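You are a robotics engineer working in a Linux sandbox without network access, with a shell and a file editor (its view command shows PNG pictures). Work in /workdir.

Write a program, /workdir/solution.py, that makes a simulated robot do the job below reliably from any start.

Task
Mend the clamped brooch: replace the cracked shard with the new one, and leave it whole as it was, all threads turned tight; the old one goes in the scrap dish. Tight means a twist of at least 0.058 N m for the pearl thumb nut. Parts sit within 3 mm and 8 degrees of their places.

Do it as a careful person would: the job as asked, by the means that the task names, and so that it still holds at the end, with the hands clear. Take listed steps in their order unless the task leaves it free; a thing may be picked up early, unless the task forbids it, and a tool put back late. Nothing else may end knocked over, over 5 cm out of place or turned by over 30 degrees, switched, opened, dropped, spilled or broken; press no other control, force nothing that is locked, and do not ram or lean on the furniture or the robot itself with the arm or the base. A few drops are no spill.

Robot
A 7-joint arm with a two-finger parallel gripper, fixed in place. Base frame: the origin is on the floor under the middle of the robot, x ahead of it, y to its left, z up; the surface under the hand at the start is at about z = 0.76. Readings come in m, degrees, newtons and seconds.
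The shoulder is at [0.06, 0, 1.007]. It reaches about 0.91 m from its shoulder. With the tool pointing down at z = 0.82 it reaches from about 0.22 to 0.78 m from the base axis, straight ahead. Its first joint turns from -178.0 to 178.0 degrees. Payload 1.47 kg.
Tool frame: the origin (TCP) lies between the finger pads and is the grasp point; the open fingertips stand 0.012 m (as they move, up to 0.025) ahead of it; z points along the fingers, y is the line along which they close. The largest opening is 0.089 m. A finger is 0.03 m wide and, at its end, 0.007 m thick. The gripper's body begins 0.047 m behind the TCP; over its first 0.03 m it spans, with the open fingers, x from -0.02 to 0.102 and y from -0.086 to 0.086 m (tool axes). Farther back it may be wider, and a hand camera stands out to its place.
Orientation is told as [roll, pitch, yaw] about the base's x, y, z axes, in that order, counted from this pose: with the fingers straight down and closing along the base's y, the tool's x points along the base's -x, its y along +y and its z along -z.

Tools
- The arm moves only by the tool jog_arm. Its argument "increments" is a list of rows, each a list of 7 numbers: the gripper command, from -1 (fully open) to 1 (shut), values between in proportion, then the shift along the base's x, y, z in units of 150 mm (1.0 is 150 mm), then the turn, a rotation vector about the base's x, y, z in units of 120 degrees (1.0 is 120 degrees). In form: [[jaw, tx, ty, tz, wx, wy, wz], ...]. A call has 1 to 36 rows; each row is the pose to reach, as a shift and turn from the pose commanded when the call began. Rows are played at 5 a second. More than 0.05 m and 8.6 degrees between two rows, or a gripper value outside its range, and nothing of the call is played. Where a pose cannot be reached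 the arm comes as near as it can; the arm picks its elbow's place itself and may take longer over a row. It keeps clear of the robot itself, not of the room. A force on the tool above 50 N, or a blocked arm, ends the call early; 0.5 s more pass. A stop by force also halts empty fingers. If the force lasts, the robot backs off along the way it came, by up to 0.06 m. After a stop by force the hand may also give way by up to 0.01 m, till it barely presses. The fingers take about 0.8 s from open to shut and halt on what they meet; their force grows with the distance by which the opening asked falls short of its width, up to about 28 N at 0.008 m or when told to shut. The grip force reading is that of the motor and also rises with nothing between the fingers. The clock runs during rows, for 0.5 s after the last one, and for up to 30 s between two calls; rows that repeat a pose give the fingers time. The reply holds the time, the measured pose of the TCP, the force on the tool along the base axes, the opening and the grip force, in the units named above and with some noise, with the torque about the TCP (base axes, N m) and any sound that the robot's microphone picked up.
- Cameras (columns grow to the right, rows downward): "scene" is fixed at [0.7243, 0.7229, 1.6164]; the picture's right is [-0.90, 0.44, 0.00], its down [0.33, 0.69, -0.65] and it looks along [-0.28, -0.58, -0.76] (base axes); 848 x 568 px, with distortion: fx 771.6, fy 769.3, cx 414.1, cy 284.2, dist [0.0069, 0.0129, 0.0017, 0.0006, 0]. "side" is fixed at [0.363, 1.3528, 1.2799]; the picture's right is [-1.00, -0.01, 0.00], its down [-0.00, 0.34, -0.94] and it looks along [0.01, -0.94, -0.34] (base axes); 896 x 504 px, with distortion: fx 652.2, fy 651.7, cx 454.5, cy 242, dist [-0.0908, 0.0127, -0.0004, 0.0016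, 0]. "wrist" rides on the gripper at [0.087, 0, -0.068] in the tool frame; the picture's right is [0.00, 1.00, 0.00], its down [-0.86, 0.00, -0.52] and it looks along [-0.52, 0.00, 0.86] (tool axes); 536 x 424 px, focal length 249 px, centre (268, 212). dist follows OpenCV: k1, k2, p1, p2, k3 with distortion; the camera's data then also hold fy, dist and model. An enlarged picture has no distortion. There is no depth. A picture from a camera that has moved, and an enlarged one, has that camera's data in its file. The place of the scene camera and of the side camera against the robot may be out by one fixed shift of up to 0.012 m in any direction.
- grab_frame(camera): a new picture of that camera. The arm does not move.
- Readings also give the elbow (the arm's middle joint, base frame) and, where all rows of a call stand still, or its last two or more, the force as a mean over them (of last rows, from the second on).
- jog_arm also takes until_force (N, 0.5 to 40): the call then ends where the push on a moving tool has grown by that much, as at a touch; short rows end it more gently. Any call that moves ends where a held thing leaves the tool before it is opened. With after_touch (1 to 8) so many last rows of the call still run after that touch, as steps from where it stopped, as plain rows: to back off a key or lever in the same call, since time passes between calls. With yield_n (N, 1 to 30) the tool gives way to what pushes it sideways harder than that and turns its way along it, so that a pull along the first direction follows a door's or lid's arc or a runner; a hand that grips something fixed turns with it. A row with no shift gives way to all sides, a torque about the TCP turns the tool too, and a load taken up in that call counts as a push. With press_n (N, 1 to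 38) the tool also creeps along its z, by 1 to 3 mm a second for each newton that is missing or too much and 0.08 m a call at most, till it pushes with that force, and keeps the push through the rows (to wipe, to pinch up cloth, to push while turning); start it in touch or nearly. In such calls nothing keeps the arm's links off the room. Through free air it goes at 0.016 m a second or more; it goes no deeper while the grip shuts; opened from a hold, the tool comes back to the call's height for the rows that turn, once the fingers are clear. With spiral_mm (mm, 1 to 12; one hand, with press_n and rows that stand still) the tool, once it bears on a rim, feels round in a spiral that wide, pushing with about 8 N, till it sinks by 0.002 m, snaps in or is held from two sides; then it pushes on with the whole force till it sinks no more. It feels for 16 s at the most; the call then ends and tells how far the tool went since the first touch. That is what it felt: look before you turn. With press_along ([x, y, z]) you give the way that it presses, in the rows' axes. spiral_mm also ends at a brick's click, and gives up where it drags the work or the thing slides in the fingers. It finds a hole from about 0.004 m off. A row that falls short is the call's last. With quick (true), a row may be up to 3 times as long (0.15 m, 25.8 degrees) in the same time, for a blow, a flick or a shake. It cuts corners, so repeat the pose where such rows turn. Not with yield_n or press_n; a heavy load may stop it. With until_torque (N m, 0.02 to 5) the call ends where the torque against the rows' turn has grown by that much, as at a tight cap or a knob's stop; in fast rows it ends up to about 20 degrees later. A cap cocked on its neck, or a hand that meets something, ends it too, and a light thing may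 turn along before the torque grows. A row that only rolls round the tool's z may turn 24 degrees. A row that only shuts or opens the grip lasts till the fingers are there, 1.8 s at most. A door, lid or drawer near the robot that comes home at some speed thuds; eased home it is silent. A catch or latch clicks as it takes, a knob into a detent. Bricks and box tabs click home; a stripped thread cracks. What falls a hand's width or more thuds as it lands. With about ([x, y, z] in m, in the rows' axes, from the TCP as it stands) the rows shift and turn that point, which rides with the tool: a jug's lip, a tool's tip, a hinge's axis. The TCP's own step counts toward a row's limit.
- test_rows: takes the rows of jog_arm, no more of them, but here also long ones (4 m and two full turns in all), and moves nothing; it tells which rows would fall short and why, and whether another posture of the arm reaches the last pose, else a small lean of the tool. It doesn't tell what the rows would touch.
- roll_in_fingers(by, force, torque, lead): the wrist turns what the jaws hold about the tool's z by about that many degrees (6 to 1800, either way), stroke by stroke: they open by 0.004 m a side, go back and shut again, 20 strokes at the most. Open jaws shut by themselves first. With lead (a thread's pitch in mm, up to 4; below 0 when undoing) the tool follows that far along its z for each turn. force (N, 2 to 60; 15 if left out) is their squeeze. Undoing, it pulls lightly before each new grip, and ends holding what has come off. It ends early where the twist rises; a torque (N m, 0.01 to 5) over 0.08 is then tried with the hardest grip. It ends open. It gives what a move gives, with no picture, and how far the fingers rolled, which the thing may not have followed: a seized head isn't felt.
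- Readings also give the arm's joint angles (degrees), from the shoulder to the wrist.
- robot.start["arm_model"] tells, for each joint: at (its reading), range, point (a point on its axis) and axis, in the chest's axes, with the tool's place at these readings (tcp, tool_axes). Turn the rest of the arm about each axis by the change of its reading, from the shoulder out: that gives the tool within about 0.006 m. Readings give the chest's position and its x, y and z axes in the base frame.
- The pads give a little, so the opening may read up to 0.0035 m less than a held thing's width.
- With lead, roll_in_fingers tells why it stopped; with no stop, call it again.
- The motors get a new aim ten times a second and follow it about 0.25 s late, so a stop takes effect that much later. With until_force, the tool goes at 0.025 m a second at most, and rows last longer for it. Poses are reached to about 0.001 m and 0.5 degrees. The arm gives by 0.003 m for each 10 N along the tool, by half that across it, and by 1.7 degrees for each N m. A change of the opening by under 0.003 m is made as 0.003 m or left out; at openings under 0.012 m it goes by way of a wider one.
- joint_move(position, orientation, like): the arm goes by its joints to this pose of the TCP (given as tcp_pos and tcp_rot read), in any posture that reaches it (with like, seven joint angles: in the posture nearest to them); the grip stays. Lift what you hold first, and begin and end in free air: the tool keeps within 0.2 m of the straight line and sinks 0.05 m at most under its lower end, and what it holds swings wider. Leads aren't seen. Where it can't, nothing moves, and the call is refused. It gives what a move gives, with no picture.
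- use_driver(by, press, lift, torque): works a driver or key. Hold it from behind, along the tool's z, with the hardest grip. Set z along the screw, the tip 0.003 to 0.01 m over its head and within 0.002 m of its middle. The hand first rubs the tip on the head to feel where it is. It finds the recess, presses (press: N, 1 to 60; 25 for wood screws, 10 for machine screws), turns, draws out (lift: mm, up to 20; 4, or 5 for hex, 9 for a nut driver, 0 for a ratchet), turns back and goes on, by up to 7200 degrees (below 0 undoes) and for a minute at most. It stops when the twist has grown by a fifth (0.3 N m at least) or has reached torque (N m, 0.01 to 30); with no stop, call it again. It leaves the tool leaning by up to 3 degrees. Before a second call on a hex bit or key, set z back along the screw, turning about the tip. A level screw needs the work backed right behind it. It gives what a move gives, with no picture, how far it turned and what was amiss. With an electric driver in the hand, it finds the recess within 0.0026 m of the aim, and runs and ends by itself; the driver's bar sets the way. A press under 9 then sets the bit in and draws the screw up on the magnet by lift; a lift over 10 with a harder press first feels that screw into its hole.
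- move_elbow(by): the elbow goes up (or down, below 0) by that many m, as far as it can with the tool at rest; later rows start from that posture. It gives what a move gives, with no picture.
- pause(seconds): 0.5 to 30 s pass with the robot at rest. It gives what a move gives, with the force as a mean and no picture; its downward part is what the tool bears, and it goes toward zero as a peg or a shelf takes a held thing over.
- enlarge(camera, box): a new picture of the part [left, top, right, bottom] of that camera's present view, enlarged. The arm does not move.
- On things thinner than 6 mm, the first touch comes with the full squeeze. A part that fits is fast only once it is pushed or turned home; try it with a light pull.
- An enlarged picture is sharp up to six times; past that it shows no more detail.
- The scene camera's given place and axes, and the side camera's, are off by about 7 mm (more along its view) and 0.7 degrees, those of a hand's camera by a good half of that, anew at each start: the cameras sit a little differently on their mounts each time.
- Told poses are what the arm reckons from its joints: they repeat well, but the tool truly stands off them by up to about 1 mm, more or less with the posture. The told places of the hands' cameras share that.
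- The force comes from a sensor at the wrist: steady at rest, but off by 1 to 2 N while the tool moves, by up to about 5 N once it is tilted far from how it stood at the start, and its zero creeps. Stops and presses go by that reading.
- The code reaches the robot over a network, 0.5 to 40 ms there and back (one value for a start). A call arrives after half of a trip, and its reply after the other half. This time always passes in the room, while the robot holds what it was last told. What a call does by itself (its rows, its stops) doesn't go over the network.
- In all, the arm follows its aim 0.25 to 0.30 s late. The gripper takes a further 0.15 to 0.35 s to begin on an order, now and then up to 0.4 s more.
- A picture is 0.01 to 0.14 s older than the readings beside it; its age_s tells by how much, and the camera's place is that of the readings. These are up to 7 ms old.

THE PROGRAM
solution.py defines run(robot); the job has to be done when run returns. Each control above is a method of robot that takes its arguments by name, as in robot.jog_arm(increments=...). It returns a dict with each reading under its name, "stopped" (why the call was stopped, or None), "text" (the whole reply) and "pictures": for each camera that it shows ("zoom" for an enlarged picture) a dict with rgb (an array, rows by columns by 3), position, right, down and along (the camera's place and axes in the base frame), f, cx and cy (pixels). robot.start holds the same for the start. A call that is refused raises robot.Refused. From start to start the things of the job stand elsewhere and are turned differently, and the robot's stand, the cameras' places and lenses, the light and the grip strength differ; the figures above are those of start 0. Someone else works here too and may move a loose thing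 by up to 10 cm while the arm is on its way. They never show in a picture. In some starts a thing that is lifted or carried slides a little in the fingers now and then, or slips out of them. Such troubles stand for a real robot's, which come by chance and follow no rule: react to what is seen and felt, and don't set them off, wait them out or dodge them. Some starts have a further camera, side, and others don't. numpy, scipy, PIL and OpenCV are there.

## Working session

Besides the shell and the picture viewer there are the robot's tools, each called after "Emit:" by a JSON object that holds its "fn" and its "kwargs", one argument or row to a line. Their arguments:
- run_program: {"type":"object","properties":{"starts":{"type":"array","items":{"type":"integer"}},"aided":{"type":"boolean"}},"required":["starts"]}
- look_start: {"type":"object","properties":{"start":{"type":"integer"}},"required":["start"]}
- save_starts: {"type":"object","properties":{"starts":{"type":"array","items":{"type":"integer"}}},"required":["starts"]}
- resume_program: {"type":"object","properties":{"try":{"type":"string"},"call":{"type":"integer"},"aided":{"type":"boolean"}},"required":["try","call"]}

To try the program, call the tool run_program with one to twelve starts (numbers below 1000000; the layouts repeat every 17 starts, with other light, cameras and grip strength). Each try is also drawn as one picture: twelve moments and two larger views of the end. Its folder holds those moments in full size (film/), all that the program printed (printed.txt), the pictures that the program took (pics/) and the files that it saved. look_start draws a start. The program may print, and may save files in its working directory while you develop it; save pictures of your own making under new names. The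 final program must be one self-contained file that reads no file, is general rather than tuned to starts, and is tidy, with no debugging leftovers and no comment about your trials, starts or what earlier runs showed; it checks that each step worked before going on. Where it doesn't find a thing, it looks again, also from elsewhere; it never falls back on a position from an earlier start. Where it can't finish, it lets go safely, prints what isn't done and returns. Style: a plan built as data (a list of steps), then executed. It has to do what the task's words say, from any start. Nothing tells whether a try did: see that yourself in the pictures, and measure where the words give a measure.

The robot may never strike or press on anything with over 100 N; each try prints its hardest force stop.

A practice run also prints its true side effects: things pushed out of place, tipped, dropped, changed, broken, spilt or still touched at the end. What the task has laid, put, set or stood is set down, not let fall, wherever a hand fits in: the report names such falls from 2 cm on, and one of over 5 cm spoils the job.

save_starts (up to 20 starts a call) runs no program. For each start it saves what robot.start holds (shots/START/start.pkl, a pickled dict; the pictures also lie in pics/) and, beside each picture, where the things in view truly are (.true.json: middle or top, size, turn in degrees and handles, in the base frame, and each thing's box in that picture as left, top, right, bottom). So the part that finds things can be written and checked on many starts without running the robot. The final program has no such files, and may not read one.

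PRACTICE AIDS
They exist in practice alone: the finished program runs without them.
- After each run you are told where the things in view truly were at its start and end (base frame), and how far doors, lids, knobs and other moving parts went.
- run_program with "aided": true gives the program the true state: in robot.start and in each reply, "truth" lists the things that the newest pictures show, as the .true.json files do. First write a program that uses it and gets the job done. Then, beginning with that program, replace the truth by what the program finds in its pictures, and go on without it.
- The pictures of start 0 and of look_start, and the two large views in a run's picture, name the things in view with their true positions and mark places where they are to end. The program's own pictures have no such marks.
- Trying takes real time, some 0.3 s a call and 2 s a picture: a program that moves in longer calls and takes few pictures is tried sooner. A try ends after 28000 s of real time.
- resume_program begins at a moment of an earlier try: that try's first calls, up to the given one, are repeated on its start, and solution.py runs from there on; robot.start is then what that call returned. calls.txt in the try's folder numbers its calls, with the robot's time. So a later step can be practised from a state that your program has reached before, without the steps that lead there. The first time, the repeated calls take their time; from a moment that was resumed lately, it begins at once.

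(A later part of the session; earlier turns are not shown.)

```bash
cd /workdir && cat src/c_vision.py; cat devwrap.py torture2.py
```

```text
# ---------------------------------------------------------------- pictures

WRIST_MOUNT = np.array([[0.0, -0.856, -0.517, 0.0865],
                        [1.0, 0.0, 0.0, 0.0],
                        [0.0, -0.517, 0.856, -0.0678],
                        [0.0, 0.0, 0.0, 1.0]])
MOUNT_FREEDOM = (3, 3, 6, 0.6, 0.6, 0.6)
FLAT = (5, 5, 0, 0, 0, 8)
FLAT_AT_ANY_HEIGHT = (5, 5, 10, 0, 0, 8)


def ramp(value, low, high):
    return np.clip((value - low) / (high - low), 0, 1)


def colour_map(rgb, colour):
    """How well each pixel shows the named colour, from 0 to 1."""
    red, green, blue = np.moveaxis(np.log(rgb + 8), -1, 0)
    warm, yellow = red - green, green - blue
    if colour == "teal":
        return ramp(warm, -0.1, -0.35) * ramp(yellow, 0.45, 0.25)
    if colour == "blue":
        return ramp(yellow, 0.05, -0.15) * ramp(warm, -0.5, -0.3)
    if colour == "amber":
        return ramp(warm, 0.27, 0.4)
    if colour == "grey":
        return ramp(yellow, 0.4, 0.25) * ramp(abs(warm), 0.35, 0.2)
    return ramp(yellow, 0.25, 0.4) * ramp(warm, -0.1, 0.0)


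def gradients(rgb):
    lab = cv2.cvtColor(rgb / 255, cv2.COLOR_RGB2Lab) * np.float32([1, 1.5, 1.5])
    return [cv2.Scharr(lab, cv2.CV_32F, dx, 1 - dx) / 32 for dx in (1, 0)]


def sample(image, pixels):
    if not pixels.size:
        return np.zeros(pixels.shape[:-1] + image.shape[2:])
    pixels = np.float32(np.clip(pixels, -1e4, 1e4))
    return cv2.remap(image, pixels[..., 0], pixels[..., 1], cv2.INTER_LINEAR)


class View:
    """A picture with its camera. Wrist pictures also know the tool's place and the fingers' gap."""

    def __init__(self, picture, tcp=None, gap=None, mount_error=np.zeros(6)):
        self.rgb = cv2.GaussianBlur(np.float32(picture["rgb"]), (0, 0), 0.8)
        self.gradients = gradients(self.rgb)
        self.focal = np.array([picture["f"], picture.get("fy", picture["f"])])
        self.centre = np.array([picture["cx"], picture["cy"]]) - 0.5
        self.distortion = picture.get("dist")
        self.told = pose(*picture["position"])
        axes = np.transpose([picture["right"], picture["down"], picture["along"]])
        self.told[:3, :3] = Rotation.from_matrix(axes).as_matrix()
        self.gap = gap
        if tcp is not None:
            self.tool = self.told @ inv(WRIST_MOUNT)
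            self.tool[:3, 3] = tcp
            self.told[:3, 3] = apply(self.tool, WRIST_MOUNT[:3, 3])
        self.correct(mount_error)

    def correct(self, mount_error):
        self.camera = self.told @ nudge(mount_error)
        self.clear = np.zeros(self.rgb.shape[:2], np.float32)
        self.clear[2:-2, 2:-2] = 1
        if self.gap is not None:
            for points in hand_blocks(self.gap):
                self.hide(apply(self.tool, points))

    def hide(self, points):
        """Leave out the part of the picture that lies within these points."""
        outline = cv2.convexHull(np.int32(self.project(points)))
        cv2.fillConvexPoly(self.clear, outline, 0)

    def project(self, points, camera=None):
        seen = apply(inv(self.camera if camera is None else camera), points)
        flat = seen[..., :2] / np.maximum(seen[..., 2:], 1e-3)
        if self.distortion is not None:
            k1, k2, p1, p2 = self.distortion[:4]
            r2 = np.minimum((flat ** 2).sum(-1, keepdims=True), 1.0)
            flat = (flat * (1 + k1 * r2 + k2 * r2 ** 2) + r2 * [p2, p1]
                    + 2 * flat * (flat @ [p2, p1])[..., None])
        return flat * self.focal + self.centre

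    def pixels_per_mm(self, point):
        return self.focal[0] * MM / norm(point - self.camera[:3, 3])

    def from_above(self, xs, ys, z):
        """The picture and its clear part, laid out on a level plane."""
        pixels = self.project(np.stack([*np.meshgrid(xs, ys), np.full((len(ys), len(xs)), z)], -1))
        shrink = self.pixels_per_mm([xs.mean(), ys.mean(), z]) * (xs[1] - xs[0]) / MM
        rgb = cv2.GaussianBlur(self.rgb, (0, 0), 0.4 * shrink) if shrink > 1.5 else self.rgb
        return sample(rgb, pixels), sample(self.clear, pixels)


def hand_blocks(gap):
    """Points, in the tool frame, that fill boxes around the fingers and the gripper's body."""
    inner, tip = gap / 2 / MM - 0.5, finger_reach(gap) / MM
    spans = [((-20, 36), (-90, 90), (-60, -47))]
    for side in (-1, 1):
        spans += [((-16, 16), (side * inner, side * (inner + 9)), (tip - 40, tip + 1)),
                  ((-14, 14), (side * inner, side * (inner + 16)), (tip - 50, tip - 14)),
                  ((-16, 16), (side * (inner + 2), side * (inner + 44)), (-60, tip - 40))]
    return [MM * np.array(list(product(*(np.linspace(*ends, 5) for ends in span))))
            for span in spans]


# ---------------------------------------------------------------- matching shapes

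def edge_matches(view, shape, place, reach):
    """Seek each visible edge point of the shape within `reach` mm across its edge.

    Returns the points in the shape's frame, the pixels found, the edges' normals and weights.
    """
    points, tangents = shape.edges_seen_from(apply(inv(place), view.camera[:3, 3]))
    pixels = view.project(apply(place, points))
    seen = sample(view.clear, pixels[None])[0] > 0.99
    points, tangents, pixels = points[seen], tangents[seen], pixels[seen]
    if not seen.any():
        return points, pixels, pixels, np.zeros(0)
    along = view.project(apply(place, points + tangents * MM)) - pixels
    normals = along[:, ::-1] * [1, -1] / norm(along, axis=1, keepdims=True)
    span = max(1.5, reach * view.pixels_per_mm(place[:3, 3]))
    offsets = np.linspace(-span - 0.5, span + 0.5, 2 * math.ceil(2 * span) + 3)
    probes = pixels[:, None] + offsets[:, None] * normals[:, None]
    gx, gy = (sample(gradient, probes) for gradient in view.gradients)
    nx, ny = normals.T[:, :, None, None]
    strength = np.sqrt(np.maximum(((gx * nx + gy * ny) ** 2 - (gx * ny - gy * nx) ** 2).sum(-1), 0))
    before, here, after = strength[:, :-2], strength[:, 1:-1], strength[:, 2:]
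    weight = ramp(here, 0.5, 2.5) * (here >= before) * (here > after)
    merit = weight * here ** 0.3 * np.exp(-(offsets[1:-1] / span) ** 2)
    best = np.arange(len(points)), merit.argmax(1)
    bend = np.maximum(2 * here[best] - before[best] - after[best], 1e-6)
    fraction = np.clip((after[best] - before[best]) / (2 * bend), -0.5, 0.5)
    offset = offsets[1:-1][best[1]] + fraction * (offsets[1] - offsets[0])
    return points, pixels + offset[:, None] * normals, normals, weight[best]


def align(views, shape, place, freedom, reaches=(3, 2, 1.2, 0.8, 0.6), mount_error=None):
    """Fit the shape's pose, and the camera mount's error if one is given, to the pictures' edges.

    `freedom` is how far each of the six parts of a nudge, and then of the error, is likely to go.
    Returns the pose, the mount's error and the share of the visible edges that were matched.
    """
    freedom = np.array(freedom, float)
    free = np.flatnonzero(freedom)
    values = np.r_[np.zeros(6), np.zeros(6) if mount_error is None else mount_error]

    def misses(values, matches):
        result = []
        for view, (points, found, normals, _) in zip(views, matches):
            camera = None if mount_error is None else view.told @ nudge(values[6:])
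            pixels = view.project(apply(place @ nudge(values[:6]), points), camera)
            result.append(((pixels - found) * normals).sum(1) / view.pixels_per_mm(place[:3, 3]))
        return np.concatenate(result)

    for reach in reaches:
        matches = [edge_matches(view, shape, place @ nudge(values[:6]), reach) for view in views]
        weights = np.concatenate([match[3] for match in matches])
        if len(weights) < 12:
            return place, values[6:], 0.0
        slopes = np.transpose([misses(values + 0.01 * np.eye(12)[i], matches) for i in free])
        slopes = (slopes - misses(values, matches)[:, None]) / 0.01
        for _ in range(4):
            miss = misses(values, matches)
            trust = weights / (1 + (miss / (0.3 * reach)) ** 2) / 0.5 ** 2
            prior = freedom[free] ** -2
            values[free] -= np.linalg.solve(slopes.T * trust @ slopes + np.diag(prior),
                                            slopes.T @ (trust * miss) + prior * values[free])
        if mount_error is not None:
            for view in views:
                view.correct(values[6:])
    tolerance = max(0.4, 0.8 / min(view.pixels_per_mm(place[:3, 3]) for view in views))
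    matched = weights * np.exp(-(misses(values, matches) / tolerance) ** 2 / 2)
    return place @ nudge(values[:6]), values[6:], matched.mean()


def colour_match(view, colours, place):
    """How well the visible parts of some patches show their colours, from 0 to 1."""
    shares = []
    for colour, points in colours:
        pixels = view.project(apply(place, points))[None]
        seen = sample(view.clear, pixels)[0] > 0.99
        if seen.any():
            shares.append(colour_map(sample(view.rgb, pixels)[0][seen], colour).mean())
    return float(np.mean(shares)) if shares else 0.0


class Search:
    """Scores a shape all over a square around a point, by the edges and colours that views show."""

    def __init__(self, views, shape, centre, radius, cell):
        self.views, self.shape, self.centre, self.cell = views, shape, centre, cell
        self.half, self.border = math.ceil(radius / cell), math.ceil(shape.radius / cell) + 6
        self.spacing, self.levels = max(cell, 1.5 * MM), {}

    def evidence(self, level):
        """Maps of the support, at a level, for each colour and for edges in six directions.

        An edge counts against the direction across it, which gives six more directions.
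        """
        if level not in self.levels:
            steps = np.arange(-self.half - self.border, self.half + self.border + 1) * self.cell
            maps = self.levels[level] = defaultdict(float)
            for view in self.views:
                rgb, clear = view.from_above(self.centre[0] + steps, self.centre[1] + steps,
                                             self.centre[2] + level * self.spacing)
                clear = cv2.erode(np.float32(clear > 0.99), np.ones((3, 3))) / len(self.views)
                gx, gy = gradients(rgb)
                edges = np.dstack([(gx * gx - gy * gy).sum(-1), 2 * (gx * gy).sum(-1)])
                edges *= (clear / (norm(edges, axis=-1) + 3.0 ** 2))[..., None]
                edges = cv2.GaussianBlur(edges, (0, 0), 0.7)
                for direction, angle in enumerate(np.radians(range(0, 180, 30))):
                    maps[direction] += edges @ np.float32([math.cos(angle), math.sin(angle)])
                for colour, _ in self.shape.colours:
                    maps[colour] += colour_map(rgb, colour) * clear
        return self.levels[level]

    def scores(self, place):
        """The score of the shape at this pose, shifted by each whole number of cells."""
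        eye = np.mean([view.camera[:3, 3] for view in self.views], axis=0)
        points, tangents = self.shape.edges_seen_from(apply(inv(place), eye))
        every = max(1, len(points) // 80)
        lines = tangents[::every] @ place[:3, :3].T
        directions = np.round(np.arctan2(lines[:, 0], -lines[:, 1]) * 12 / np.pi) % 12
        terms = [(points[::every], (directions % 6).tolist(),
                  np.where(directions < 6, 1, -1) / max(len(lines), 30))]
        for colour, spots in self.shape.colours:
            share = 0.5 / len(spots) / len(self.shape.colours)
            terms.append((spots, repeat(colour), repeat(share)))
        size = 2 * self.half + 1
        score = np.zeros((size, size), np.float32)
        for spots, kinds, shares in terms:
            cells = np.round((apply(place, spots) - self.centre)
                             / [self.cell, self.cell, self.spacing])
            cells[:, :2] = np.clip(cells[:, :2] + self.border, 0, 2 * self.border)
            for (x, y, level), kind, share in zip(cells.astype(int).tolist(), kinds, shares):
                support = self.evidence(level)[kind][y:y + size, x:x + size]
                cv2.scaleAdd(support, share, score, score)
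        return score

    def best(self, starts, count):
        """The best distinct spots for any of these poses above the centre, as scores and poses."""
        best = np.full((2 * self.half + 1,) * 2, -9, np.float32)
        which = np.zeros(best.shape, int)
        for index, start in enumerate(starts):
            score = self.scores(start)
            which[score > best] = index
            best = np.maximum(best, score)
        result = []
        for _ in range(count):
            row, column = np.unravel_index(best.argmax(), best.shape)
            shift = pose((column - self.half) * self.cell, (row - self.half) * self.cell)
            result.append((float(best[row, column]), shift @ starts[which[row, column]]))
            cv2.circle(best, (int(column), int(row)), max(3, round(6 * MM / self.cell)), -9, -1)
        return result


def turned(place, yaws):
    """The pose turned about the vertical through its origin."""
    origin = pose(*place[:3, 3])
    return [origin @ pose(yaw=yaw) @ inv(origin) @ place for yaw in yaws]


def find(view, shape, around, radius, turn, freedom=FLAT):
    """Scored fits of the shape within `radius` and `turn` degrees of a pose, the best first."""
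    cell = np.clip(min(shape.radius / 25, radius / 40), 1 * MM, 2 * MM)
    turn = min(turn, shape.symmetry / 2)
    yaws = np.linspace(-turn, turn, 1 + 2 * math.ceil(math.radians(turn) * shape.radius / cell / 2))
    freedom = freedom if shape.symmetry else freedom[:5] + (0,)

    def merit(fit):
        return fit[2] + 0.3 * colour_match(view, shape.colours, fit[0])

    heights = np.unique(np.array([-1.2, -0.6, 0, 0.6, 1.2]) * freedom[2] * MM)
    starts = [raised(start, height) for start in turned(around, yaws) for height in heights]
    found = Search([view], shape, around[:3, 3], radius, cell).best(starts, 3)
    fits = [align([view], shape, start, freedom) for start in [around, *(fit[1] for fit in found)]]
    best, *rest = sorted(fits, key=merit, reverse=True)
    beside = [align([view], shape, best[0] @ pose(x * MM, y * MM), freedom, (1, 0.8, 0.6, 0.6))
              for x, y in ((-1, 0), (1, 0), (0, -1), (0, 1))]
    return [(score, place) for place, _, score in [max([best, *beside], key=merit), *rest]]


def fit_freely(views, shape, place):
    """Fit all of a shape's pose to views from different sides. The score counts colours too."""
    turns = (10, 10, 10) if shape.symmetry else (10 * (45 < tilt_of(place) < 160), 0, 0)
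    place, _, score = align(views, shape, place, (5, 5, 5, *turns), (4, 3, 2, 2, 1.2, 0.8, 0.6))
    colours = shape.colours_below if tilt_of(place) > 110 else shape.colours
    hues = np.mean([colour_match(view, colours, place) for view in views])
    return 0.75 * score + 0.25 * hues, place


def find_anyhow(views, shape, centre, radius):
    """Scored fits of a shape that may be tilted or raised above a point, the best first."""
    cell = np.clip(shape.radius / 15, 1.5 * MM, 3 * MM)
    yaws = np.arange(0, 360, min(15, math.degrees(2 * cell / shape.radius)))
    search, fits = Search(views, shape, centre, radius, cell), []
    for side in shape.sides:
        found = []
        for pitch, roll in shape.tilts:
            tilted = pose(*centre, pitch=pitch, roll=roll + side)
            heights = apply(tilted, shape.edges[:, :3])[:, 2] - centre[2]
            lowest = -heights.min()
            lifts = np.arange(lowest, max(55 * MM - heights.mean(), lowest + MM), 2 * cell)
            starts = [start for lift in lifts for start in turned(raised(tilted, lift), yaws)]
            found += search.best(starts, max(2, 12 // len(shape.tilts)))
        fits += [fit_freely(views, shape, place) for _, place in best_first(found)[:16]]
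    return best_first(fits)


def best_first(fits):
    return sorted(fits, key=lambda fit: -fit[0])


def clearances(views, xs, ys, z):
    """For each cell of a level grid, how far the bare table around it extends.

    Bare table is plain, and has the hue and about the saturation that most of the wood has.
    """
    votes = np.zeros((len(ys), len(xs)))
    for view in views:
        rgb, clear = view.from_above(xs, ys, z)
        tint = cv2.GaussianBlur(np.diff(np.log(rgb + 8), axis=-1), (0, 0), 1) @ [1, 1j]
        wooden = (clear > 0.99) & (colour_map(rgb, "wood") > 0.5)
        if wooden.any():
            change = tint / complex(np.median(tint[wooden].real), np.median(tint[wooden].imag)) - 1
            plain = norm(np.concatenate(gradients(rgb), -1), axis=-1) < 4
            alike = wooden & plain & (abs(change.real) < 0.27) & (abs(change.imag) < 0.09)
            votes += np.where(alike, 1, -0.9) * (clear > 0.99)
    bare = cv2.medianBlur(np.uint8(votes > 0), 5)
    _, labels = cv2.connectedComponents(bare, connectivity=4)
    table = labels == np.bincount(labels[bare > 0], minlength=2).argmax()
    cells = cv2.distanceTransform(np.pad(np.uint8(table), 1), cv2.DIST_L2, 5)
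    return cells[1:-1, 1:-1] * (xs[1] - xs[0])


def calibrate(views, brooch):
    """The brooch's pose and the wrist camera's mount error, from its apparent pose in each view."""
    marks = MM * np.array([[-90, 0, 35], [40, 20, 35], [40, -20, 35], [0, 0, 55]])
    sightings = [find(view, BROOCH, brooch, 0.02, 4, FLAT_AT_ANY_HEIGHT)[0] for view in views]
    targets = [(view, view.project(apply(seen, marks)), ramp(score, 0.2, 0.6) ** 2 / 3)
               for view, (score, seen) in zip(views, sightings)]

    def misses(values):
        points = apply(brooch @ pose(values[0] * MM, values[1] * MM, yaw=values[2]), marks)
        return np.concatenate([values[3:] / MOUNT_FREEDOM] + [
            trust * (view.project(points, view.told @ nudge(values[3:])) - seen).ravel()
            for view, seen, trust in targets])

    values = least_squares(misses, np.zeros(9), loss="soft_l1").x
    brooch = brooch @ pose(values[0] * MM, values[1] * MM, yaw=values[2])
    for view in views:
        view.correct(values[3:])
    reaches = (2, 1.5, 1, 0.8, 0.6, 0.6)
    return align(views, BROOCH, brooch, FLAT + MOUNT_FREEDOM, reaches, values[3:])




# ======== development wrapper
import pickle as _pk, base64 as _b64, traceback as _tb
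_LOG = open('log.txt', 'w'); _N = [0, 0]
_print = print
def log(*a): _print(*a, file=_LOG, flush=True)
np.set_printoptions(suppress=True, precision=1, linewidth=200)
class _Rb:
    def __init__(s, r): s._r = r; s.start = r.start; s.Refused = r.Refused; s.last = None
    def __getattr__(s, n):
        def f(**k):
            _N[0] += 1; r = getattr(s._r, n)(**k); s.last = r
            if 'sound' in r['text']: log('   SOUND', r['text'].replace('\n', '|')[-200:])
            return r
        return f
_play = Arm.play
def _p(s, rows, quick=False, **k):
    try: return _play(s, rows, quick, **k)
    finally:
        r = s.reading; log('   jog', _N[0], r['time'], len(rows), list(k), 'z', round((s.tool[2, 3] - .76) * 1000, 1), 'e', (s.tool - rows[-1][0])[:3, 3] * 1000, 'F', r['force'], 'w', r['width'], r['finger_force'], (r['stopped'] or '')[:60], *(['REACH', r['joint angles']] if 'out of reach' in r['text'] else []))
Arm.play = _p
_sw = Arm.swing_to
def _w(s, t): log('   SWING from', s.reading['joint angles']); _sw(s, t); log('   SWING to', s.reading['joint angles'], s.reading['stopped'])
Arm.swing_to = _w
_ro = Arm.roll_over
def _r(s): a = s.reading['joint angles']; _ro(s); log('   ROLL', a, s.reading['joint angles'], s.reading['elbow'])
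Arm.roll_over = _r
_look = Arm.look
def _l(s, point, half):
    v = _look(s, point, half); _N[1] += 1
    _pk.dump(dict(s.robot.last['pictures']['zoom'], T=s.tool, gap=s.width, e=s.mount_error, truth=s.robot.last.get('truth')), open(f'{_N[1]:03d}.pkl', 'wb'))
    log('  LOOK', _N[1], 'call', _N[0]); return v
Arm.look = _l
_find = find
def find(view, shape, around, *a, **k):
    R = _find(view, shape, around, *a, **k)
    log('    find', [k for k in 'NUT SHARD SPOON SPRAY DISH BROOCH'.split() if globals()[k] is shape][0], [round(float(r[0]), 2) for r in R][:4], round(colour_match(view, shape.colours, R[0][1]), 2), R[0][1][:3, 3] * 1000, step_between(around, R[0][1])[[0, 1, 5]])
    return R
_fa = find_anyhow
def find_anyhow(views, shape, centre, radius):
    R = _fa(views, shape, centre, radius); s, p = R[0]
    log('    ANYHOW r', radius, [round(float(r[0]), 2) for r in R[:5]], apply(p, shape.middle) * 1000, 'yaw', round(yaw_of(p)), 'tilt', round(tilt_of(p)), 'n', p[:3, 2] * 100)
    return R
_ca = calibrate
def calibrate(*a): r = _ca(*a); log('    CAL', round(float(r[2]), 2), r[1]); return r
_se = Job.search
def _s(s, thing):
    try: return _se(s, thing)
    finally: log('    TRUTH', [(t['centre'], t['yaw'], t['tilt']) for t in s.arm.robot.last.get('truth') or [] if thing.name.split()[-1] in t['name'] and 'tilt' in t])
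Job.search = _s
_bp = Job.best_pinch
def _b(s, part, *a):
    tool, opening, laying = r = _bp(s, part, *a)
    log('    PINCH at', (inv(part.place) @ tool @ pose(-.009, 0, .02))[:3, 3] * 1000, 'open', round(opening * 1000), 'roll', round(tilt_of(tool @ FINGERS_DOWN)), 'turn', round(wrapped(yaw_of(tool) - yaw_of(s.brooch))), 'lay', round(tilt_of(laying @ FINGERS_DOWN)), 'room', round(s.finger_room(part, tool @ pose(z=-4 * MM), opening) * 1000, 1))
    return r
Job.best_pinch = _b
def _state(job):
    return dict(things={n: {k: v for k, v in vars(t).items() if k not in ('shape', 'grasp', 'face', 'back')} for n, t in job.things.items()}, table=job.table, brooch=job.brooch,
                held=job.held and job.held.name, room=job.room, arm={k: getattr(job.arm, k) for k in ('aim', 'commanded', 'gap', 'mount_error', 'focal', 'picture_size', 'reading')})
_co = carry_out
def carry_out(job, step):
    import resource; log('STEP', describe(step), 'after call', _N[0], 'MB', resource.getrusage(resource.RUSAGE_SELF).ru_maxrss // 1024, job.arm.reading['time'])
    st = _state(job); st['arm']['reading'] = {k: v for k, v in st['arm']['reading'].items() if k != 'pictures'}
    _pk.dump(st, open(f'state{(PLAN + [WITHDRAWAL]).index(step):02d}_{_N[0]}.pk', 'wb'))
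    return _co(job, step)
def print(*a): log('SETBACK', *a); _print(*a)
_run = run
def run(robot): _run(_Rb(robot))

# ======== practice-only fault injection
import zlib as _zl
_T = dict(rng=None, budget=None, job=None, armed=False)
P_DROP, P_MOVE = 0.6, 0.15
_co2 = carry_out
def carry_out(job, step):
    if _T['rng'] is None: _T['rng'] = np.random.default_rng(_zl.crc32(job.arm.robot.start['pictures']['wrist']['rgb'].tobytes()))
    rng = _T['rng']; _T['job'] = job; _T['budget'] = None; name = step[0].__name__
    _T['armed'] = name in ('set_aside', 'scrap', 'mount', 'screw_on') and rng.random() < (0.1 if 'nut' in step[1] else 0.5)
    if name in ('scrap', 'mount', 'screw_on') and not _T['armed'] and rng.random() < P_MOVE:
        t = job.dish if name == 'scrap' else job.things[step[1]]; a, d = rng.uniform(0, 6.28), rng.uniform(.02, .1)
        t.place = pose(d * math.cos(a), d * math.sin(a)) @ t.place; log('INJECT moved', t.name, round(d * 1000))
    return _co2(job, step)
_fe = Job.fetch
def _f(job, part):
    _fe(job, part)
    if _T['armed']: _T['armed'] = False; _T['budget'] = int(_T['rng'].integers(3, 8))
Job.fetch = _f
_play2 = Arm.play
def _p2(arm, rows, quick=False, **k):
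    job = _T['job']
    if _T['budget'] is None or not job.held: return _play2(arm, rows, quick, **k)
    if len(rows) < _T['budget'] and not k:
        _T['budget'] -= len(rows); return _play2(arm, rows, quick, **k)
    head = [] if k else rows[:_T['budget']]; _T['budget'] = None
    if head: _play2(arm, head)
    at = inv(job.brooch) @ arm.tool @ job.held.hold
    log('INJECT drop', job.held.name, 'at', at[:3, 3] * 1000)
    back = arm.aim
    if job.held.back:
        job.rise_to(0.17); arm.move(arm.aim @ pose(pitch=55)); arm.roll_over(); arm.rise(-0.04)
    _play2(arm, [(arm.aim, arm.width + .014)]); arm.rest(); _play2(arm, [(arm.aim, 0)])
    if job.held.back:
        job.rise_to(0.17); arm.roll_over(); arm.move(raised(back, arm.aim[2, 3] - back[2, 3]))
    raise Setback('injected drop')
Arm.play = _p2
```

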